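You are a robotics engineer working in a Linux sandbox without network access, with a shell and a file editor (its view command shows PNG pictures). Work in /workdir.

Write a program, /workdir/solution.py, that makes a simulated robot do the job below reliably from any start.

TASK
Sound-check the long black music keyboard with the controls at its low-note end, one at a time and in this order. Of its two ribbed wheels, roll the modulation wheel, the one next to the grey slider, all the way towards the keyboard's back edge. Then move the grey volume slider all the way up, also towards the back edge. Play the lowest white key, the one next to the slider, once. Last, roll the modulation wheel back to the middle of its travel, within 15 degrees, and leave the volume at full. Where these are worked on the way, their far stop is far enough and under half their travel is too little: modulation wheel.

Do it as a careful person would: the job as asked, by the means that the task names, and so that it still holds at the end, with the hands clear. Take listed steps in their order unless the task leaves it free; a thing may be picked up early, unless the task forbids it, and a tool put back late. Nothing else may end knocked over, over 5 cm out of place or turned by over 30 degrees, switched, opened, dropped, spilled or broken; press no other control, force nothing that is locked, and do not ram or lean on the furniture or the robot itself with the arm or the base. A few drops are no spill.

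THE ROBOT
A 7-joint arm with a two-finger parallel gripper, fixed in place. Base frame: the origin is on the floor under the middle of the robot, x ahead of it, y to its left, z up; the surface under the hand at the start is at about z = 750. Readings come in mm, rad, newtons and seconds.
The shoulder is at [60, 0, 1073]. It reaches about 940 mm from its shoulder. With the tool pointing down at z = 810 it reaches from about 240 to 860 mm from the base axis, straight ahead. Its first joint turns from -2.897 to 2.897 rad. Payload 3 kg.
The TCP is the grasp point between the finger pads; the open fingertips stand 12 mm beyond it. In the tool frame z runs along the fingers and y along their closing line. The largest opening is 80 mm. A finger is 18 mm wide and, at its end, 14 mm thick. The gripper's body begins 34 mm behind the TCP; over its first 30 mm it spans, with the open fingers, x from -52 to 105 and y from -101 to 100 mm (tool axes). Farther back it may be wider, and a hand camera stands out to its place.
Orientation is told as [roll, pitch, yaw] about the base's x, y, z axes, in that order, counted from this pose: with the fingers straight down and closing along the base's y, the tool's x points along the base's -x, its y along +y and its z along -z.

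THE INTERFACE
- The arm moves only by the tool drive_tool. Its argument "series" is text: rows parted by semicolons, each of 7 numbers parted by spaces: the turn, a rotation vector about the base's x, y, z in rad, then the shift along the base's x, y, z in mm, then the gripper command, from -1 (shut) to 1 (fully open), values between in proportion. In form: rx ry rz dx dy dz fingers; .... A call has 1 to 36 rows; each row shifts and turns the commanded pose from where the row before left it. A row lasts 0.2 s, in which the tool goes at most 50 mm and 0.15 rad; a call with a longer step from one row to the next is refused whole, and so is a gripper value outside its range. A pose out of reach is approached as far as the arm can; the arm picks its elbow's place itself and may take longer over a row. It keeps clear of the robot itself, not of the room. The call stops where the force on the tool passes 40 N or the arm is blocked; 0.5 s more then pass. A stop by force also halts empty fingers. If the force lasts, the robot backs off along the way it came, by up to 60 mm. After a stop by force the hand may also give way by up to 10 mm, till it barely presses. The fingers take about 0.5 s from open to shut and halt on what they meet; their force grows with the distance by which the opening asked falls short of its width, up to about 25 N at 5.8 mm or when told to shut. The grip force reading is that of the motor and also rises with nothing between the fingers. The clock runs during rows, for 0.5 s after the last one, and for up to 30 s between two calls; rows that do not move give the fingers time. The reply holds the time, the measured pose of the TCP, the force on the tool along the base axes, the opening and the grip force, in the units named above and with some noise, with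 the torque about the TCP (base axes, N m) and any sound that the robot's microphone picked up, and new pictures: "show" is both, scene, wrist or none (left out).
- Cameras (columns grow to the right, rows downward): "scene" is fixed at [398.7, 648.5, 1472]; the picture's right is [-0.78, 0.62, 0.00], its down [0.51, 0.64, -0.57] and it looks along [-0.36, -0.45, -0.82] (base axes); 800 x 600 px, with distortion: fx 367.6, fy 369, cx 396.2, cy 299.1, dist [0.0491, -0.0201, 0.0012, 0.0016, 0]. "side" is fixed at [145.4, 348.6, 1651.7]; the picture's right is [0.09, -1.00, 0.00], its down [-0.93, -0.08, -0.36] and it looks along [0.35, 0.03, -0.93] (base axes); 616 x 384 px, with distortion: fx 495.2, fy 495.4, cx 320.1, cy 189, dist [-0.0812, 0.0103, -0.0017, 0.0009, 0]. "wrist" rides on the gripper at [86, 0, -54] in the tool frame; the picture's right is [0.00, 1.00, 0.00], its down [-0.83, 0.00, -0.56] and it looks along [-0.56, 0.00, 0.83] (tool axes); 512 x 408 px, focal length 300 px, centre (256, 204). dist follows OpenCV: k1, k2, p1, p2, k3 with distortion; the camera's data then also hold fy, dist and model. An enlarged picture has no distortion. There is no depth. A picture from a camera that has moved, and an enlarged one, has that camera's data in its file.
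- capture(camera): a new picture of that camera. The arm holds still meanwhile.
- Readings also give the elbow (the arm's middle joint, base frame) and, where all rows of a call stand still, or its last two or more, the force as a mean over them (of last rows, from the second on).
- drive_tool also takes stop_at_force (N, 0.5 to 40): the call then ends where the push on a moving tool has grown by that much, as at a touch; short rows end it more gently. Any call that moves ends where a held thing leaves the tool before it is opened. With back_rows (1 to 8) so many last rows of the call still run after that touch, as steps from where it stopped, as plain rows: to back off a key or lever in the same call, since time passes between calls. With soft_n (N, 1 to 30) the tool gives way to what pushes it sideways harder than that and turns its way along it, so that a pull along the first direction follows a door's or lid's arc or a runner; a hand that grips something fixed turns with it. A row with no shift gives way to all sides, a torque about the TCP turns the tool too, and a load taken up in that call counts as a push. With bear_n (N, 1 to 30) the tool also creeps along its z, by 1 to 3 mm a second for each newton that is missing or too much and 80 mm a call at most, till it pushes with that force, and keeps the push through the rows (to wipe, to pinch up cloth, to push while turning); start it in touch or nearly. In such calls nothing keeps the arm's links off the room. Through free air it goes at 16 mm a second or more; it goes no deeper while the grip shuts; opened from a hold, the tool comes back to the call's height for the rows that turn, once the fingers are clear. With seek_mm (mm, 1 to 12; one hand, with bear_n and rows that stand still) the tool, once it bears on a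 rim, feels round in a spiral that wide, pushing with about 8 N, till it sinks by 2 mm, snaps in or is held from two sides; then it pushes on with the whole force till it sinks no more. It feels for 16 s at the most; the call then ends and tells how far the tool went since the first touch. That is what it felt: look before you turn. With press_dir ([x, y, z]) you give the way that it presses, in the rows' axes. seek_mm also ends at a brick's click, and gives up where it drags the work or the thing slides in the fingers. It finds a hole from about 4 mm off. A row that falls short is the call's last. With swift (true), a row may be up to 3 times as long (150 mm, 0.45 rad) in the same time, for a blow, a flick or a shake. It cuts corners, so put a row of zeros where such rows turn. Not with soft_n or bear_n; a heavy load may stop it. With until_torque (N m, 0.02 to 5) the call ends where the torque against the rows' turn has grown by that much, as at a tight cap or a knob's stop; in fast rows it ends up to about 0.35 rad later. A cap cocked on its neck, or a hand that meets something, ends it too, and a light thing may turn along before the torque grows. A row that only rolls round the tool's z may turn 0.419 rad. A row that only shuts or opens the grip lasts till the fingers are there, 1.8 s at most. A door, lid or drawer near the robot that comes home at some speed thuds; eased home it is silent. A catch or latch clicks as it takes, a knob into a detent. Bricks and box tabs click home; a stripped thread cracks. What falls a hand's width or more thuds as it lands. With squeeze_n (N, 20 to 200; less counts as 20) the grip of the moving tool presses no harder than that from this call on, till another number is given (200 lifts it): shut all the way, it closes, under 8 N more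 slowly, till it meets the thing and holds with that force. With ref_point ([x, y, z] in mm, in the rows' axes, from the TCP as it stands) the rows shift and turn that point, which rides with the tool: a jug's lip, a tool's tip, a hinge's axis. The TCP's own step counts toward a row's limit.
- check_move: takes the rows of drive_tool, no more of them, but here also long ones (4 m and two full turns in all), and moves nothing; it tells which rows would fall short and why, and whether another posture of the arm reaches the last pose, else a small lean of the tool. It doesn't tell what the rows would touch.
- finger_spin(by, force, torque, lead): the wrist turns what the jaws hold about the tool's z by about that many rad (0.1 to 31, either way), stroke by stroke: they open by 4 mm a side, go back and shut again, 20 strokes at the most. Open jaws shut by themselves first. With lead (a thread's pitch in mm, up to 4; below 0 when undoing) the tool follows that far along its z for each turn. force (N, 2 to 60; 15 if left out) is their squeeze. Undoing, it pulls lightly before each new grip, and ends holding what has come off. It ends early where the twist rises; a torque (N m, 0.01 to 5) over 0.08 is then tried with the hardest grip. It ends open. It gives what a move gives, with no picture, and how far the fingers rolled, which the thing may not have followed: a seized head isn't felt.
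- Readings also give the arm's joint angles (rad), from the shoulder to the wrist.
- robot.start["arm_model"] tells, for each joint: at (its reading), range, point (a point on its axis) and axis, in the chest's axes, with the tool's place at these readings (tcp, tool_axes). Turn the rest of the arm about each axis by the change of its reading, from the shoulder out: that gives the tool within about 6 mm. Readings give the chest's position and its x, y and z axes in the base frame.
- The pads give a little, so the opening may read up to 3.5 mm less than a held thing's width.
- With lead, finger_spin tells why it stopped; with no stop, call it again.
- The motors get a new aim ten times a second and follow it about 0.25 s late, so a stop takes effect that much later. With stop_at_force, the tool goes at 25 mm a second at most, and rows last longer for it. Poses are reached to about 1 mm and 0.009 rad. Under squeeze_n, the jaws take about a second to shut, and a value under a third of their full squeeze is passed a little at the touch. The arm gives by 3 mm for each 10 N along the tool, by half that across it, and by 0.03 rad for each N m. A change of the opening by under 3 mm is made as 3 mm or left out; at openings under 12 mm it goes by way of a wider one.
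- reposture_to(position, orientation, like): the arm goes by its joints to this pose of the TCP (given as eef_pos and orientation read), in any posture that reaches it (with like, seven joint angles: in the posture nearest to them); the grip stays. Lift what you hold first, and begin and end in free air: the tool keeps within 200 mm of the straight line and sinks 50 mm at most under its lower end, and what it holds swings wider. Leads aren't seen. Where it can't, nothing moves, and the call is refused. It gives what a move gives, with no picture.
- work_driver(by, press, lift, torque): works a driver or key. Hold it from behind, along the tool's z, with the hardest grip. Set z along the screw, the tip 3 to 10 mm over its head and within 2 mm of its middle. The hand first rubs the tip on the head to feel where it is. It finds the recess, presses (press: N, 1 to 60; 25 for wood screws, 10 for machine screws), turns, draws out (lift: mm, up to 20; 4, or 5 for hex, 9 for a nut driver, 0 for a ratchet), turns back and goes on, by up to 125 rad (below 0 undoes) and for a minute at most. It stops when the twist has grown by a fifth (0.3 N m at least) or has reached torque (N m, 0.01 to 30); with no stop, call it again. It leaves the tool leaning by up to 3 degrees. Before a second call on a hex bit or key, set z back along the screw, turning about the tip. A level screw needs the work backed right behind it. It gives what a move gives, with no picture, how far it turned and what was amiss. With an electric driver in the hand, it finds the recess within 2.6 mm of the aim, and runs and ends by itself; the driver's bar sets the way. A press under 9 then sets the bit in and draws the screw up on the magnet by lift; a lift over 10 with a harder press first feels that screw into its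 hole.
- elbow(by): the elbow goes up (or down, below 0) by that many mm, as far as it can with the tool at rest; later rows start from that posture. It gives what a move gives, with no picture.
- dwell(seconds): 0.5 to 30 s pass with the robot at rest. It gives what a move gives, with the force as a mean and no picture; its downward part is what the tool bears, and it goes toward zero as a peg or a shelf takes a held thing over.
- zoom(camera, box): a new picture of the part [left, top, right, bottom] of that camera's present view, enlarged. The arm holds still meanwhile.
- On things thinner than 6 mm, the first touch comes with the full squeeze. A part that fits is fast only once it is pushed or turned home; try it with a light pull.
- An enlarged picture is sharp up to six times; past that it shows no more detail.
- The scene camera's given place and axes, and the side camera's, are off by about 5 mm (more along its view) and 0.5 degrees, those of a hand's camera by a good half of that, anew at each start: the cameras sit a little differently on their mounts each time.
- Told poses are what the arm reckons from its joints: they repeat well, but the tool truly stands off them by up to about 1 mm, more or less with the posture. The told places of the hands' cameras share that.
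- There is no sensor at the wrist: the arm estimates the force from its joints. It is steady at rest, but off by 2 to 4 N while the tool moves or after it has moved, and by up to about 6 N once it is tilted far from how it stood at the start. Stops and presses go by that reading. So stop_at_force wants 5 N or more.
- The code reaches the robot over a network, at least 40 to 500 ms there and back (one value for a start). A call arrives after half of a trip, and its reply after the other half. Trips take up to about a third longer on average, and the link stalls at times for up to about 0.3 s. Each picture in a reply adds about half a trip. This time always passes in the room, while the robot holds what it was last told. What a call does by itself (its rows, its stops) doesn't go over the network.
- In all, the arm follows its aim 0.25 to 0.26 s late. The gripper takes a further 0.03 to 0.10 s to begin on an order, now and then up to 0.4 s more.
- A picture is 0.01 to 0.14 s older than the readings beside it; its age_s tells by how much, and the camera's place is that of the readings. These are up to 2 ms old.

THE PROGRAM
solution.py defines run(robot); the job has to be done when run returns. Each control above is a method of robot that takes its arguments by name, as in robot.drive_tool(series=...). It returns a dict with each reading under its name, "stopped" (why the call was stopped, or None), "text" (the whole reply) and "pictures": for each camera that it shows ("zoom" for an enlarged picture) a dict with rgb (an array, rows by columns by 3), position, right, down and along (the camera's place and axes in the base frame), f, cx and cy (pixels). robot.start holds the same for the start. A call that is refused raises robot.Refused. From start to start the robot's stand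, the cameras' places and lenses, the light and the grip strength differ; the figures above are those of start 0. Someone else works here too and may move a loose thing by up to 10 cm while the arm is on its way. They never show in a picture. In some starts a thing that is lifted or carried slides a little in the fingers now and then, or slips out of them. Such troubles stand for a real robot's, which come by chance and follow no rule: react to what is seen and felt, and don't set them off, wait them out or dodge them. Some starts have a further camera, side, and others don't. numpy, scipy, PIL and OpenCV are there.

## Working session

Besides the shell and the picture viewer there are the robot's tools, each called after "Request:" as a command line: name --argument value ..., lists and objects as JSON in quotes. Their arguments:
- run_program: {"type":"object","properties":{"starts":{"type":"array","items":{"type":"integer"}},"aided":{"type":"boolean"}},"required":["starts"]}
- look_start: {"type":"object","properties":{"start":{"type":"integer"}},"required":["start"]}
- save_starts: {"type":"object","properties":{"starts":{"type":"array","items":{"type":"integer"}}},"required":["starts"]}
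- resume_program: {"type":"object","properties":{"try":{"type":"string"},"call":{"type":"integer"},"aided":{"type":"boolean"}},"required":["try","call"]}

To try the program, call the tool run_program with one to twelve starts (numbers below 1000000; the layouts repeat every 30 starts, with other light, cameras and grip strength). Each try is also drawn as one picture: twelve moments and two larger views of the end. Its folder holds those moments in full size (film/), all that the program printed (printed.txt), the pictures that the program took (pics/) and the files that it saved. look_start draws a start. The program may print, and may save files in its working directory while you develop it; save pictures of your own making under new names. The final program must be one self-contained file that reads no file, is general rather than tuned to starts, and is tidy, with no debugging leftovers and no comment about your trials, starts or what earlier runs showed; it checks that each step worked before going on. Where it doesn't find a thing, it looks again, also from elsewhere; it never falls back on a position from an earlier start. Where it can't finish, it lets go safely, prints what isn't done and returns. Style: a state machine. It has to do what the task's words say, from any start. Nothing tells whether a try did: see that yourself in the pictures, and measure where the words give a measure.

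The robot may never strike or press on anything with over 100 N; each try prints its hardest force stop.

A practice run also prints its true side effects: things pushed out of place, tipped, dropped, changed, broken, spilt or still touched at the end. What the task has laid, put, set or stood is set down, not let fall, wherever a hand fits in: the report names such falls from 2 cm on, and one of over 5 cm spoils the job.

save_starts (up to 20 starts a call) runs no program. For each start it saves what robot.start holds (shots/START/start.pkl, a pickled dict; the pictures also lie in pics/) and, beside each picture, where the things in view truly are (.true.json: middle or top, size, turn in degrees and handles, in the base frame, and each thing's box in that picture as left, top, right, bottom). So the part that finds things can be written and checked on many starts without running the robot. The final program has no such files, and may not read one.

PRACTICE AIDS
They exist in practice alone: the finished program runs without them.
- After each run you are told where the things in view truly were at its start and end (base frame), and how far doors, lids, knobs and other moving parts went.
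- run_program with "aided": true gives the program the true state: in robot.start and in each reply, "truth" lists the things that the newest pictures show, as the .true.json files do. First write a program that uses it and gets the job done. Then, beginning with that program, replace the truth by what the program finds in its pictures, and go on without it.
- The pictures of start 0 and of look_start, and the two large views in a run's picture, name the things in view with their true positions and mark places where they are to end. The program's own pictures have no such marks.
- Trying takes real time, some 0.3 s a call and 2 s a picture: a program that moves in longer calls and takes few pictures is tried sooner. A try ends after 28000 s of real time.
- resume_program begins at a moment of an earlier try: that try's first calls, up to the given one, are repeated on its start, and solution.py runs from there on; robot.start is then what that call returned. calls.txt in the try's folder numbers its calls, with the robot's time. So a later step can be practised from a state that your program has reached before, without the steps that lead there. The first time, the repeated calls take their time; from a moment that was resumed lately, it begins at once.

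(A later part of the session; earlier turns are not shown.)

```bash
cd /workdir && ls && wc -l src/*.py && cat build.sh && cat src/1_head.py src/2_find.py
```

```text
base.py
build.sh
cal0.pkl
calib.py
geo.py
mont.py
ov.py
pics
runs
shots
solution.py
src
start0
summ.py
t.py
test_coarse.py
test_fit0.py
tools_mont.py
v
wheeldata.py
wtest.py
wtest2.py
  139 src/1_head.py
   58 src/2_find.py
   98 src/3_fit.py
   38 src/4_controls.py
   71 src/5_arm.py
  293 src/6_job.py
   53 src/dev_collect.py
   28 src/dev_log.py
  778 total
#!/bin/sh
cd /workdir; cat src/[1-6]_*.py "$@" > solution.py; python3 -c "import ast;ast.parse(open('solution.py').read())"
"""Sound-check of the long black music keyboard, written as a state machine.

The keyboard is found by its pattern of keys, then measured with the wrist camera. Each control is
worked with the shut fingertips, and checked by touch, sound or sight before the next one.

Keyboard frame (mm): the origin is the hub of the modulation wheel, u runs along the keys towards
the high notes, v towards the back edge, z up. Wheel angles are in degrees from the middle of the
travel, positive towards the back edge.
"""
from collections import Counter
from enum import Enum, auto

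import cv2
import numpy as np
from scipy.ndimage import gaussian_filter1d, map_coordinates
from scipy.optimize import least_squares
from scipy.spatial.transform import Rotation

# The instrument's dimensions, in the keyboard frame.
HUB_OVER_DESK = 40.0
CASE_LEFT, CASE_FRONT, CASE_BACK = -60.0, -50.0, 124.0
CASE_TOP, CASE_SLOPE = 17.7, 0.077
KEY_TOP, KEY_PITCH, KEYS_LEFT, KEYS_BACK, KEY_TRAVEL = 15.0, 23.95, 54.9, 81.4, 8.4
SHARPS, SHARP_WIDTH, SHARP_FRONT = (76.6, 105.0, 147.2, 174.6, 202.0), 12.5, -1.8
WHEEL_RADIUS, WHEEL_STOP = 27.7, 40.0
RIDGE_TOP, RIDGE_HALF_ANGLE = 31.2, 6.0
SLIDER_U, SLIDER_LOW, SLIDER_FULL = 31.9, -23.2, 20.8
CAP_TOP, CAP_LENGTH = 28.3, 9.0

# The robot.
DESK_HEIGHT, REACH = 750.0, 950.0
TOOL_DOWN = np.diag([-1.0, 1.0, -1.0])
TIP_BEYOND_TCP, FINGER_WIDTH = 12.0, 18.0
CAMERA_ON_TOOL = np.array([86.0, 0.0, -54.0])
SHUT = -1.0
UP = np.array([0.0, 0.0, 1.0])

# How the job is done.
TOUCH_FORCE, GUARD_FORCE = 5.0, 12.0
HOVER_HEIGHT = 70.0
MIDDLE_TOLERANCE = 7.0
MATCH_ON_DESK, MATCH_NEARBY = 0.72, 0.55
OVERVIEW = (50.0, -90.0, 270.0)
CALIBRATION_VIEWS = (((90, -20, 180), {"lean": 20}), ((90, -130, 170), {"lean": -15}),
                     ((170, -20, 190), {"turn": 90}), ((70, -60, 150), {}),
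                     ((60, -40, 190), {"turn": -60}))
CONTROL_VIEWS = (((-120, 0, 200), {"turn": -90}), ((-165, 0, 180), {"turn": -90}),
                 ((-110, 0, 260), {"turn": -75}), ((-125, 0, 160), {"turn": -105}))
SEARCH_BEARINGS = (45, 15, 75, -15, -45, 30, 60, 0)


class Trouble(Exception):
    """A step did not go as planned, so the keyboard has to be looked at afresh."""


def rotation(vector):
    return Rotation.from_rotvec(vector).as_matrix()


def points(u, v, z):
    return np.stack(np.broadcast_arrays(u, v, z), axis=-1).astype(float)


class Frame:
    """A level frame whose v axis points along the given heading in the base frame."""

    def __init__(self, origin, heading):
        self.origin, self.heading = np.array(origin, float), float(heading)
        self.axes = rotation(UP * (heading - np.pi / 2))

    def to_base(self, local):
        return self.origin + np.asarray(local, float) @ self.axes.T

    def to_local(self, base):
        return (np.asarray(base, float) - self.origin) @ self.axes

    def distance(self, other):
        """How far the controls would have to move to get from one frame to the other."""
        ends = points(np.array([0.0, KEYS_LEFT + KEY_PITCH]), 0.0, 0.0)
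        return np.linalg.norm(self.to_base(ends) - other.to_base(ends), axis=1).max()

    def tool_axes(self, turn=0.0, lean=0.0):
        """Fingers down and camera at the front; then turned, and leaning backwards (degrees)."""
        leaning = rotation(np.radians([-lean, 0.0, 0.0]))
        return self.axes @ leaning @ rotation(UP * np.radians(90.0 + turn)) @ TOOL_DOWN

    def camera_pose(self, eye, **angles):
        """The tool's pose that puts the wrist camera at eye."""
        axes = self.tool_axes(**angles)
        return self.to_base(eye) - axes @ CAMERA_ON_TOOL, axes


class View:
    """A picture and its camera. A mount is a small turn and shift that corrects the camera."""

    def __init__(self, picture, mount=None, has_fingers=False):
        self.grey = picture["rgb"].astype(np.float32).mean(axis=2)
        self.focal = np.array([picture["f"], picture.get("fy", picture["f"])], float)
        self.centre = np.array([picture["cx"], picture["cy"]], float)
        self.distortion = picture.get("dist")
        self.told_position = np.array(picture["position"], float)
        self.told_axes = np.column_stack([picture[name] for name in ("right", "down", "along")])
        self.size = np.array(self.grey.shape[::-1], float)
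        self.has_fingers = has_fingers
        self.remount(np.zeros(6) if mount is None else mount)

    def remount(self, mount):
        self.axes = self.told_axes @ rotation(mount[:3])
        self.position = self.told_position + self.told_axes @ mount[3:]

    def rays(self, base):
        return (base - self.position) @ self.axes

    def project(self, base):
        """The pixels of base-frame points, and whether each lies in the picture."""
        rays = self.rays(base)
        flat = rays[..., :2] / np.maximum(rays[..., 2:], 1e-3)
        ahead = (rays[..., 2] > 1.0) & (np.abs(flat).max(axis=-1) < 1.5)
        if self.distortion is not None:
            k1, k2, p1, p2, k3 = self.distortion
            x, y = np.moveaxis(np.clip(flat, -1.5, 1.5), -1, 0)
            r2 = x * x + y * y
            radial = 1 + r2 * (k1 + r2 * (k2 + r2 * k3))
            flat = np.stack([x * radial + 2 * p1 * x * y + p2 * (r2 + 2 * x * x),
                             y * radial + 2 * p2 * x * y + p1 * (r2 + 2 * y * y)], axis=-1)
        pixels = flat * self.focal + self.centre
        seen = ahead & ((pixels >= 1.0) & (pixels <= self.size - 1.0)).all(axis=-1)
        if self.has_fingers:  # the shut fingers stand in a wedge at the picture's lower edge
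            below = flat[..., 1] - 0.22
            seen &= (below < 0) | (np.abs(flat[..., 0]) > 0.22 + 0.7 * below)
        return pixels, seen

    def sample(self, base):
        """The brightness at base-frame points, and whether each lies in the picture."""
        pixels, seen = self.project(base)
        places = [pixels[..., 1] - 0.5, pixels[..., 0] - 0.5]
        return map_coordinates(self.grey, places, order=1, mode="nearest"), seen


# ---- Finding the keyboard by its pattern

def key_pattern(cell, length):
    """The low-note end from above, 1 on white keys and 0 elsewhere; rows run along v."""
    u, v = np.meshgrid(np.arange(CASE_LEFT, length), np.arange(CASE_FRONT, CASE_BACK))
    white = (u > KEYS_LEFT) & (v < KEYS_BACK)
    in_octave = (u - KEYS_LEFT) % (7 * KEY_PITCH) + KEYS_LEFT
    for sharp in SHARPS:
        white &= (np.abs(in_octave - sharp) > SHARP_WIDTH / 2) | (v < SHARP_FRONT)
    return cv2.resize(white.astype(np.float32), None, fx=1 / cell, fy=1 / cell,
                      interpolation=cv2.INTER_AREA)


def correlate_visible(plan, seen, pattern):
    """Normalised correlation over what is seen; it fades where much of the pattern is unseen."""
    def total(image, kernel):
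        return cv2.matchTemplate(image, kernel, cv2.TM_CCORR)

    ones = np.ones_like(pattern)
    count = np.maximum(total(seen, ones), 1.0)
    plan_mean, pattern_mean = total(plan * seen, ones) / count, total(seen, pattern) / count
    plan_spread = total(plan * plan * seen, ones) / count - plan_mean ** 2
    pattern_spread = total(seen, pattern * pattern) / count - pattern_mean ** 2
    shared = total(plan * seen, pattern) / count - plan_mean * pattern_mean
    score = shared / np.sqrt((np.maximum(plan_spread, 0) + 0.02) * np.maximum(pattern_spread, 0.1))
    return score * np.minimum(1.0, count / (0.8 * pattern.size))


def match_pattern(view, centre, radius, headings, cell, length):
    """The best (score, frame) for the keyboard around centre, which also gives the hub's height."""
    size = 2 * int((radius + length) / cell)
    steps = (np.arange(2 * size) + 0.5 - size) * cell / 2
    grey, seen = view.sample(centre + points(steps[None, :], steps[:, None], KEY_TOP))
    plan = cv2.resize(np.dstack([np.log((grey + 20.0) / 100.0), seen]).astype(np.float32),
                      (size, size), interpolation=cv2.INTER_AREA)
    pattern = key_pattern(cell, length)
    best = (0.0, None)
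    for heading in headings:
        turn = cv2.getRotationMatrix2D(((size - 1) / 2,) * 2, np.degrees(heading) - 90.0, 1.0)
        brightness, seen = cv2.split(cv2.warpAffine(plan, turn, (size, size)))
        scores = correlate_visible(brightness, (seen > 0.99).astype(np.float32), pattern)
        _, score, _, (column, row) = cv2.minMaxLoc(scores)
        if score > best[0]:
            hub = [(column - size / 2) * cell - CASE_LEFT, (row - size / 2) * cell - CASE_FRONT, 0]
            best = (score, Frame(Frame(centre, heading).to_base(hub), heading))
    return best


def search_desk(view):
    """The best (score, frame) for the keyboard anywhere within reach, turned any way."""
    centre = UP * (DESK_HEIGHT + HUB_OVER_DESK)
    score, frame = match_pattern(view, centre, REACH, np.radians(np.arange(0, 360, 6)), 8, 320)
    if frame is None:
        return score, frame
    headings = frame.heading + np.radians(np.arange(-8, 9))
    return match_pattern(view, frame.origin, 40.0, headings, 3, 320)
```

```bash
cd /workdir && cat src/3_fit.py src/4_controls.py
```

```text
# ---- Measuring the keyboard by the edges of its white keys

WIDE_SPANS, NARROW_SPANS = (9.0, 5.0, 2.5, 1.5), (4.0, 2.0, 1.5)


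def key_edges():
    """Marks on the white keys' top: (kind, place, the axis that crosses the mark)."""
    marks = [("gap", (KEYS_LEFT + key * KEY_PITCH, v), 0)
             for key in range(1, 8) for v in (-41, -32, -23, -14)]
    marks += [("start", (KEYS_LEFT + 0.5, v), 0) for v in (-41, -28, -15, 10, 35, 60)]
    marks += [("end", (u + side, SHARP_FRONT), 1) for u in SHARPS for side in (-3, 3)]
    marks += [("end", (u, KEYS_BACK), 1) for u in (62.0, 90.8, 119.0, 134.0, 161.0, 188.5)]
    return [(kind, np.array([*place, KEY_TOP]), axis) for kind, place, axis in marks]


def in_sight(kind, place, eye):
    """Whether a mark is clear of the black keys and the case, seen from eye."""
    sideways, behind = (eye - place)[:2] / (eye - place)[2]
    if kind == "start":
        return sideways > -0.8 and (place[1] < 0 or sideways < 0.6)
    if kind == "gap":
        return abs(sideways) < 1.0 and behind < 0.8
    return behind < 0.1 and abs(sideways) < (0.35 if place[1] > 0 else 1.0)


def find_edges(view, frame, span):
    """Looks for each mark within span mm: the (place, axis, ray) found, and how many were due."""
    step, flank = 0.1, 16
    across = np.arange(-span - flank * step, span + (flank + 0.5) * step, step)
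    eye = frame.to_local(view.position)
    found, due = [], 0
    for kind, place, axis in key_edges():
        patch = np.tile(place, (len(across), 9, 1))
        patch[..., axis] += across[:, None]
        patch[..., 1 - axis] += np.linspace(-1, 1, 9) * (3.0 if axis == 0 else 1.5)
        grey, seen = view.sample(frame.to_base(patch))
        if not (seen.all() and in_sight(kind, place, eye)):
            continue
        due += 1
        profile = gaussian_filter1d(grey.mean(axis=1), 3) + 5.0
        before, middle, after = profile[:-2 * flank], profile[flank:-flank], profile[2 * flank:]
        if kind == "gap":
            contrast = np.minimum(before, after) / middle
            index = np.argmax(contrast)
            clear = contrast[index] > 1.08
        else:
            sign = 1 if kind == "start" else -1
            index = np.argmax(sign * np.gradient(profile)[flank:-flank])
            clear = (after[index] / before[index]) ** sign > 1.3
        if clear:
            found.append((place, axis, view.rays(frame.to_base(patch[flank + index, 4]))))
    return found, due


def edge_errors(view, frame, found):
    """How far, in mm, each edge that was found lies from its mark."""
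    if not found:
        return np.zeros(0)
    places, axes, rays = (np.array(part) for part in zip(*found))
    eye, rays = frame.to_local(view.position), rays @ view.axes.T @ frame.axes
    hits = eye + rays * ((KEY_TOP - eye[2]) / rays[:, 2:])
    return (hits - places)[np.arange(len(axes)), axes]


def fit_keyboard(views, frame, mount, height_slack=0.0, calibrate=False, spans=NARROW_SPANS):
    """Fits the keyboard's frame to the edges and, to calibrate, the camera's mount as well."""
    first = np.r_[frame.origin, frame.heading, np.zeros(6) if mount is None else mount]
    slack = np.r_[20.0, 20.0, height_slack, 0.03, np.repeat([0.006, 3.0], 3) * calibrate]

    def apply(change):
        values = first + change * slack
        for view in views:
            view.remount(values[4:])
        return Frame(values[:3], values[3]), values[4:]

    def errors(change, sightings):
        trial = apply(change)[0]
        misses = [edge_errors(view, trial, found) for view, found in zip(views, sightings)]
        return np.concatenate([np.concatenate(misses) / 0.3, change])

    change = np.zeros(len(first))
    for span in spans:
        frame = apply(change)[0]
        sightings = [find_edges(view, frame, span)[0] for view in views]
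        change = least_squares(errors, change, loss="soft_l1", args=(sightings,)).x
    return apply(change)


def keys_agree(view, frame):
    """Whether the picture shows the key edges where the frame puts them."""
    found, due = find_edges(view, frame, 1.5)
    errors = edge_errors(view, frame, found)
    close = [(place, axis) for (place, axis, _), error in zip(found, errors) if abs(error) < 0.8]
    first_key = any(place[0] < KEYS_LEFT + 1.0 for place, _ in close)
    crosswise = sum(axis for _, axis in close) >= 2
    return first_key and crosswise and len(close) >= max(8, 0.7 * due)


# ---- Reading the controls

WHEEL_ANGLES = np.arange(-WHEEL_STOP - 4.0, WHEEL_STOP + 4.1, 0.5)
SLIDER_PLACES = np.arange(SLIDER_LOW - 4.0, SLIDER_FULL + 4.1, 0.2)


def ridge_evidence(view, frame):
    """For each wheel angle, how much a bar across the rim differs from the rim on either side."""
    def bar(angles):
        turns = np.radians(angles[:, None, None] + np.linspace(-2.3, 2.3, 9))
        radius, across = RIDGE_TOP - 0.7, np.arange(-8.5, 8.6, 0.25)[:, None]
        places = points(across, radius * np.sin(turns), radius * np.cos(turns))
        grey = view.sample(frame.to_base(places))[0].mean(axis=2)
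        return gaussian_filter1d(np.log(grey + 8.0), 1.5, axis=1)

    here, sides = bar(WHEEL_ANGLES), np.array([bar(WHEEL_ANGLES - 8.0), bar(WHEEL_ANGLES + 8.0)])
    return ((here - np.clip(here, sides.min(axis=0), sides.max(axis=0))) ** 2).mean(axis=1)


def cap_evidence(view, frame):
    """For each place on the slider's track, how much brighter a cap there is than its sides."""
    def brightness(start, end):
        along = SLIDER_PLACES[:, None, None] + np.linspace(start, end, 24)
        places = points(SLIDER_U + np.linspace(-4, 4, 17)[:, None], along, CAP_TOP)
        return np.log(view.sample(frame.to_base(places))[0] + 8.0).mean(axis=(1, 2))

    half = CAP_LENGTH / 2
    sides = np.maximum(brightness(-half - 3, -half), brightness(half, half + 3))
    return np.maximum(brightness(-half, half) - sides, 0.0)


def clear_peak(places, evidence, width, least):
    """The place of the evidence's peak, or None if it is weak or has a rival."""
    best = np.argmax(evidence)
    rival = evidence[np.abs(places - places[best]) > width].max()
    return float(places[best]) if evidence[best] > max(least, rival / 0.6) else None
```

```bash
cd /workdir && cat src/5_arm.py src/6_job.py src/dev_log.py
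```

```text
# ---- The arm

class Arm:
    """Drives the tool through absolute poses (position, axes), with the fingers shut."""

    def __init__(self, robot):
        self.robot = robot
        self.reading = robot.start
        self.aim = self.pose
        self.clicks = 0

    @property
    def pose(self):
        turn = Rotation.from_euler("xyz", self.reading["orientation"]).as_matrix()
        return np.array(self.reading["eef_pos"], float), turn @ TOOL_DOWN

    def drive(self, poses, stride, **options):
        """Goes straight from pose to pose, stride mm a row at most. Returns why it was stopped."""
        rows = []
        for position, axes in poses:
            shift = position - self.aim[0]
            turn = Rotation.from_matrix(axes @ self.aim[1].T).as_rotvec()
            count = int(max(np.linalg.norm(shift) / stride, np.linalg.norm(turn) / 0.12)) + 1
            rows += [np.r_[turn / count, shift / count, SHUT]] * count
            self.aim = position, axes
        rows.append(np.r_[np.zeros(6), SHUT])
        for first in range(0, len(rows), 36):
            series = "; ".join(" ".join(f"{x:.5f}" for x in row) for row in rows[first:first + 36])
            try:
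                self.reading = self.robot.drive_tool(series=series, **options)
            except self.robot.Refused as refusal:
                self.aim = self.pose
                raise Trouble(f"a move was refused ({refusal})") from refusal
            self.clicks += sum(line.count("click") for line in self.reading["text"].splitlines()
                               if line.startswith("heard"))
            if self.reading["stopped"]:
                self.aim = self.pose
                return self.reading["stopped"]
        return None

    def follow(self, poses, stride, **options):
        """A move on which nothing should be in the way."""
        stopped = self.drive(poses, stride, **options)
        if stopped:
            raise Trouble(f"something was in the way ({stopped})")

    def work(self, poses, stride):
        """A slow move near or on a control; any firm push ends it."""
        self.follow(poses, stride, stop_at_force=GUARD_FORCE)

    def feel(self, poses):
        """Creeps along the poses up to a light touch. Returns whether there was one."""
        return self.drive(poses, 0.45, stop_at_force=TOUCH_FORCE) is not None

    def move(self, pose, tolerance=6.0, **options):
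        """Goes to a pose in free air and makes sure that the tool has arrived."""
        for _ in range(3):
            self.follow([pose], 40.0, **options)
            if np.linalg.norm(self.pose[0] - pose[0]) <= tolerance:
                return
            self.aim = self.pose
        raise Trouble("the arm does not reach its place")

    def rise(self, height, sidestep=(0.0, 0.0, 0.0)):
        """Lets go, with a small sidestep if one is given, and goes straight up to a height."""
        position, axes = self.aim
        position = position + sidestep
        if position[2] < height:
            self.follow([(position, axes), (np.r_[position[:2], height], axes)], 12.0)


# ---- The job

class State(Enum):
    SEARCH = auto()
    CALIBRATE = auto()
    INSPECT = auto()
    ROLL_TO_STOP = auto()
    RAISE_VOLUME = auto()
    PLAY_KEY = auto()
    ROLL_TO_MIDDLE = auto()
    RECOVER = auto()
    DONE = auto()
    GIVE_UP = auto()


class SoundCheck:
    """Each state is a method that returns the next state; INSPECT checks each step's result."""

    def __init__(self, robot):
        self.robot = robot
        self.arm = Arm(robot)
        self.visits = Counter()
        self.frame = None
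        self.mount = None
        self.felt_height = 0.0  # by how much the fingertips find the case higher than the camera
        self.wheel = None
        self.slider = None
        self.wheel_at_stop = False
        self.volume_full = False
        self.key_played = False
        self.wheel_in_middle = False

    def run(self):
        handlers = {State.SEARCH: (self.search, len(SEARCH_BEARINGS) + 1),
                    State.CALIBRATE: (self.calibrate, 6),
                    State.INSPECT: (self.inspect, 30),
                    State.ROLL_TO_STOP: (self.roll_to_stop, 5),
                    State.RAISE_VOLUME: (self.raise_volume, 5),
                    State.PLAY_KEY: (self.play_key, 5),
                    State.ROLL_TO_MIDDLE: (self.roll_to_middle, 6),
                    State.RECOVER: (self.recover, 15)}
        state = State.SEARCH
        while state not in (State.DONE, State.GIVE_UP):
            handler, most_visits = handlers[state]
            self.visits[state] += 1
            try:
                state = handler() if self.visits[state] <= most_visits else State.GIVE_UP
            except (Trouble, self.robot.Refused) as trouble:
                print(f"{state.name}: {trouble}")
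                state = State.RECOVER
        if state is State.DONE:
            print(f"Sound check done; the wheel is {self.wheel:+.0f} degrees off its middle.")
        else:
            self.give_up()

    # -- Looking

    def look(self, pose):
        self.arm.move(pose, show="wrist")
        return View(self.arm.reading["pictures"]["wrist"], self.mount, has_fingers=True)

    def enlarge(self, view, place, half_width):
        """An enlarged picture of a place on the keyboard that the wrist view shows."""
        target = self.frame.to_base(place)
        half = view.size / view.size[0] * half_width * view.focal[0] / view.rays(target)[2]
        centre = np.clip(view.project(target)[0], half, view.size - half)
        box = [int(x) for x in (*(centre - half), *(centre + half))]
        return View(self.robot.zoom(camera="wrist", box=box)["pictures"]["zoom"], self.mount)

    def locate(self):
        """Finds the keyboard from above, also if it has been moved. Returns the view or None."""
        for _ in range(3):
            last = self.frame
            view = self.look(last.camera_pose(OVERVIEW))
            headings = last.heading + np.radians(np.arange(-30, 31, 2))
            score, frame = match_pattern(view, last.origin, 130.0, headings, 3, 220)
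            if score < MATCH_NEARBY:
                return None
            slack = 10.0 if self.mount is None else 0.0
            self.frame = fit_keyboard([view], frame, self.mount, slack, spans=WIDE_SPANS)[0]
            if keys_agree(view, self.frame) and self.frame.distance(last) < 20.0:
                return view
        return None

    def read_controls(self):
        """The wheel's angle and the slider's place as seen from the side; None where unclear."""
        ridge, cap = np.zeros(len(WHEEL_ANGLES)), np.zeros(len(SLIDER_PLACES))
        wheel = slider = None
        for eye, angles in CONTROL_VIEWS:
            view = self.look(self.frame.camera_pose(eye, **angles))
            if wheel is None:
                ridge += ridge_evidence(self.enlarge(view, (0, 0, 22), 45.0), self.frame)
                wheel = clear_peak(WHEEL_ANGLES, ridge, 8.0, 0.005)
            if slider is None:
                cap += cap_evidence(self.enlarge(view, (SLIDER_U, 0, CAP_TOP), 45.0), self.frame)
                slider = clear_peak(SLIDER_PLACES, cap, CAP_LENGTH, 0.25)
            if wheel is not None and slider is not None:
                break
        return wheel, slider

    # -- Fingertips

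    def tip_pose(self, place, edge=0, **angles):
        """The pose that puts the fingertips' back edge (1), middle or front edge (-1) at place."""
        axes = self.frame.tool_axes(**angles)
        tip = np.array([-edge * FINGER_WIDTH / 2, 0.0, TIP_BEYOND_TCP])
        return self.frame.to_base(place) + UP * self.felt_height - axes @ tip, axes

    def tip_place(self, edge=0):
        position, axes = self.arm.pose
        tip = np.array([-edge * FINGER_WIDTH / 2, 0.0, TIP_BEYOND_TCP])
        return self.frame.to_local(position + axes @ tip - UP * self.felt_height)

    def rim_pose(self, angle, way):
        """The leading fingertip edge just over the rim, leaning so that the rest stays clear."""
        progress = way * angle
        radius = WHEEL_RADIUS + np.interp(progress, (-46.0, -25.0), (2.3, 0.8))
        place = (0.0, radius * np.sin(np.radians(angle)), radius * np.cos(np.radians(angle)))
        return self.tip_pose(place, way, lean=way * np.clip(progress, 5.0, 22.0))

    def hover(self, u, v, edge=0, **angles):
        """Goes over a place, and checks from there that the keyboard is still where it was."""
        view = self.look(self.tip_pose((u, v, HOVER_HEIGHT), edge, **angles))
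        frame = fit_keyboard([view], self.frame, self.mount)[0]
        if not keys_agree(view, frame) or frame.distance(self.frame) > 4.0:
            raise Trouble("the keyboard is not where it was")
        self.frame = frame
        self.arm.move(self.tip_pose((u, v, CAP_TOP + 12.0), edge, **angles), tolerance=1.0)

    def feel_for_stop(self, pose_at, position, expected, slack):
        """Creeps on until a touch within slack of the expected position, and returns that one."""
        for _ in range(3):
            path = np.linspace(position(), expected + slack, 6)[1:]
            if not self.arm.feel([pose_at(step) for step in path]):
                raise Trouble("no stop was felt")
            if (position() - expected) / slack > -1.0:
                return position()
        raise Trouble("something resists before the stop")

    def lift(self, v_step=0.0):
        self.arm.rise(self.frame.origin[2] + HOVER_HEIGHT, self.frame.axes @ (0.0, v_step, 0.0))

    def carry_ridge(self, way, end):
        """Feels down to the case beside the wheel, then carries the ridge round to an angle."""
        v, lean = -way * WHEEL_RADIUS, way * 5.0
        surface = CASE_TOP + CASE_SLOPE * v

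        def pose_at(z):
            return self.tip_pose((0.0, v, z), way, lean=lean)

        self.hover(0.0, v, way, lean=lean)
        self.arm.work([pose_at(surface + 5.0)], 4.0)
        touch = self.feel_for_stop(pose_at, lambda: self.tip_place(way)[2], surface, -3.5)
        self.felt_height += touch - surface
        self.wheel = None
        first, last = -way * (WHEEL_STOP + RIDGE_HALF_ANGLE), end - way * RIDGE_HALF_ANGLE
        angles = np.linspace(first, last, int(abs(last - first) / 4.0) + 2)
        self.arm.work([pose_at(surface + 1.2)] + [self.rim_pose(a, way) for a in angles], 2.5)

    # -- States

    def search(self):
        """Looks over the desk; after the first time from a new place, with the wrist as well."""
        cameras = [name for name in self.robot.start["pictures"] if name != "wrist"]
        if self.visits[State.SEARCH] == 1:
            views = [View(self.robot.start["pictures"][name]) for name in cameras]
        else:
            bearing = np.radians(SEARCH_BEARINGS[self.visits[State.SEARCH] - 2])
            self.arm.rise(DESK_HEIGHT + 300.0)
            views = [self.look(Frame(UP * DESK_HEIGHT, bearing).camera_pose((0.0, 380.0, 440.0)))]
            views += [View(self.robot.capture(camera=name)["pictures"][name]) for name in cameras]
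        score, frame = max((search_desk(view) for view in views), key=lambda match: match[0])
        if score < MATCH_ON_DESK:
            return State.SEARCH
        self.frame = frame
        return State.CALIBRATE if self.mount is None else State.INSPECT

    def calibrate(self):
        """Views from several sides tell the keyboard's place apart from the camera's own error."""
        views = [self.locate()]
        if views[0] is None:
            return State.SEARCH
        views += [self.look(self.frame.camera_pose(eye, **angles))
                  for eye, angles in CALIBRATION_VIEWS]
        frame, mount = fit_keyboard(views, self.frame, None, 10.0, calibrate=True, spans=WIDE_SPANS)
        if not all(keys_agree(view, frame) for view in views):
            raise Trouble("the views of the keyboard disagree")
        self.frame, self.mount = frame, mount
        return State.INSPECT

    def inspect(self):
        """Reads the controls with the hand clear, and picks the first step that is still due."""
        if self.locate() is None:
            return State.SEARCH
        before = self.frame
        wheel, slider = self.read_controls()
        if self.locate() is None:
            return State.SEARCH
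        if self.frame.distance(before) > 2.0:
            return State.INSPECT
        self.wheel = self.wheel if wheel is None else wheel
        self.slider = slider
        if wheel is not None and wheel < WHEEL_STOP - 6.0 and not self.key_played:
            self.wheel_at_stop = False
        if slider is not None and slider < SLIDER_FULL - 2.0:
            self.volume_full = False
        self.wheel_in_middle = (self.key_played and self.wheel is not None
                                and abs(self.wheel) <= MIDDLE_TOLERANCE)
        return next((state for done, state, _ in self.steps() if not done), State.DONE)

    def roll_to_stop(self):
        def ridge_angle():
            _, v, z = self.tip_place(1)
            return np.degrees(np.arctan2(v, z)) + RIDGE_HALF_ANGLE

        self.carry_ridge(1, WHEEL_STOP - 6.0)
        self.feel_for_stop(lambda angle: self.rim_pose(angle - RIDGE_HALF_ANGLE, 1), ridge_angle,
                           WHEEL_STOP, 9.0)
        self.lift()
        self.wheel, self.wheel_at_stop = WHEEL_STOP, True
        return State.INSPECT

    def raise_volume(self):
        def pose_at(cap):
            return self.tip_pose((SLIDER_U, cap - CAP_LENGTH / 2, CAP_TOP - 5.0), 1)

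        start = (SLIDER_LOW if self.slider is None else self.slider) - 6.0
        self.hover(SLIDER_U, start - CAP_LENGTH / 2, 1)
        self.arm.work([pose_at(start)], 4.0)
        self.arm.work([pose_at(SLIDER_FULL - 3.0)], 2.5)
        self.feel_for_stop(pose_at, lambda: self.tip_place(1)[1] + CAP_LENGTH / 2, SLIDER_FULL, 4.5)
        self.lift(-2.0)
        self.volume_full = True
        return State.INSPECT

    def play_key(self):
        """Presses with the fingertips' narrow way across the key, a little away from the next."""
        u, v = KEYS_LEFT + KEY_PITCH / 2 - 0.8, -30.0

        def pose_at(depth):
            return self.tip_pose((u, v, KEY_TOP - depth), turn=90.0)

        def depth():
            return KEY_TOP - self.tip_place()[2]

        self.hover(u, v, turn=90.0)
        self.arm.move(pose_at(-6.0), tolerance=1.0, stop_at_force=GUARD_FORCE)
        clicks = self.arm.clicks
        try:
            self.arm.work([pose_at(KEY_TRAVEL - 3.0)], 1.5)
            self.arm.feel([pose_at(KEY_TRAVEL + 3.5)])
        finally:  # a key that has sounded, or has been most of the way down, is never played again
            self.key_played = self.arm.clicks > clicks or depth() > 0.7 * KEY_TRAVEL
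        self.lift()
        if not self.key_played:
            raise Trouble("the key did not go down")
        return State.INSPECT

    def roll_to_middle(self):
        way = 1 if self.wheel is not None and self.wheel < 0 else -1
        self.carry_ridge(way, 0.0)
        self.lift(-2.0 * way)
        self.wheel = 0.0
        return State.INSPECT

    def recover(self):
        self.lift_clear()
        if self.frame is None:
            return State.SEARCH
        return State.CALIBRATE if self.mount is None else State.INSPECT

    # -- Ending

    def steps(self):
        return ((self.wheel_at_stop, State.ROLL_TO_STOP, "roll the modulation wheel to its stop"),
                (self.volume_full, State.RAISE_VOLUME, "move the volume slider to full"),
                (self.key_played, State.PLAY_KEY, "play the lowest white key"),
                (self.wheel_in_middle, State.ROLL_TO_MIDDLE, "roll the wheel to its middle"))

    def lift_clear(self):
        self.arm.aim = self.arm.pose
        self.arm.rise(DESK_HEIGHT + 220.0)

    def give_up(self):
        try:
            self.lift_clear()
        except Trouble as trouble:
            print(f"The hand could not be lifted clear: {trouble}")
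        print("Not done: " + "; ".join(text for done, _, text in self.steps() if not done))


def run(robot):
    SoundCheck(robot).run()


# ======== practice-only logging ========
import pickle
_LOG=[]
def _wrap(cls,name,fn):
    orig=getattr(cls,name)
    def w(self,*a,**k):
        r=orig(self,*a,**k); fn(self,r,*a,**k); return r
    setattr(cls,name,w)
_OUT=[]
def _say(s): _OUT.append(s)
_wrap(SoundCheck,'calibrate',lambda s,r:_say(f"cal {s.frame.origin.round(1)} {np.degrees(s.frame.heading):.2f} mount {None if s.mount is None else s.mount[3:].round(1)}"))
_wrap(SoundCheck,'read_controls',lambda s,r:_say(f"read {r[0]} {r[1] and round(r[1],1)}"))
_wrap(SoundCheck,'feel_for_stop',lambda s,r,p,q,e,sl:_say(f"felt {r-e:+.1f}"))
_wrap(SoundCheck,'play_key',lambda s,r:_say(f"key clicks {s.arm.clicks}"))
_wrap(SoundCheck,'enlarge',lambda s,r,v,p,h:_LOG.append(('zoom',p,r.grey.astype(np.uint8),r.focal,r.centre,r.position,r.axes,s.frame.origin,s.frame.heading)))
_hover=SoundCheck.hover
def _h(s,*a,**k):
    f=s.frame; _hover(s,*a,**k); _say(f"hover {f.to_local(s.frame.origin)[:2].round(1)}")
SoundCheck.hover=_h
_wrap(Arm,'drive',lambda s,r,*a,**k:_LOG.append(('drive',r,{q:s.reading.get(q) for q in('t','eef_pos','orientation','force','elbow','joint angles')},s.aim)))
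_wrap(SoundCheck,'look',lambda s,r,p:_LOG.append(('look',s.arm.reading['pictures']['wrist'],s.mount,None if s.frame is None else (s.frame.origin,s.frame.heading))))
_run=run
def run(robot):
    try: _run(robot)
    finally:
        print(' | '.join(_OUT)); pickle.dump(_LOG,open('log.pkl','wb'))
```

```bash
cd /workdir && ls runs runs/008_start9 runs/008_start9/film && cat runs/008_start9/printed.txt
```

```text
runs:
002_start2
003_start0
004_start0
005_start1
005_start15
005_start4
005_start5
005_start8
005_start9
006_start9
007_start9
008_start1
008_start9

runs/008_start9:
calls.txt
film
film.png
log.pkl
pics
printed.txt
solution.py

runs/008_start9/film:
00_0s.png
01_12s.png
02_26s.png
03_41s.png
04_54s.png
05_69s.png
06_75s.png
07_91s.png
08_103s.png
09_117s.png
10_132s.png
11_141s.png
Sound check done; the wheel is +2 degrees off its middle.
cal [461.3 467.2 789.4] 46.14 mount [-2.3 -2.  -1.6] | read -37.5 -0.6 | hover [-0.1  0.6] | felt +0.7 | felt -0.7 | read 41.0 -0.6 | hover [-0.4  0.4] | felt -0.7 | read 40.5 21.6 | hover [-0.4 -0.4] | key clicks 1 | read 40.0 21.2 | hover [-0.4  0.7] | felt -0.1 | read 2.5 21.0
```

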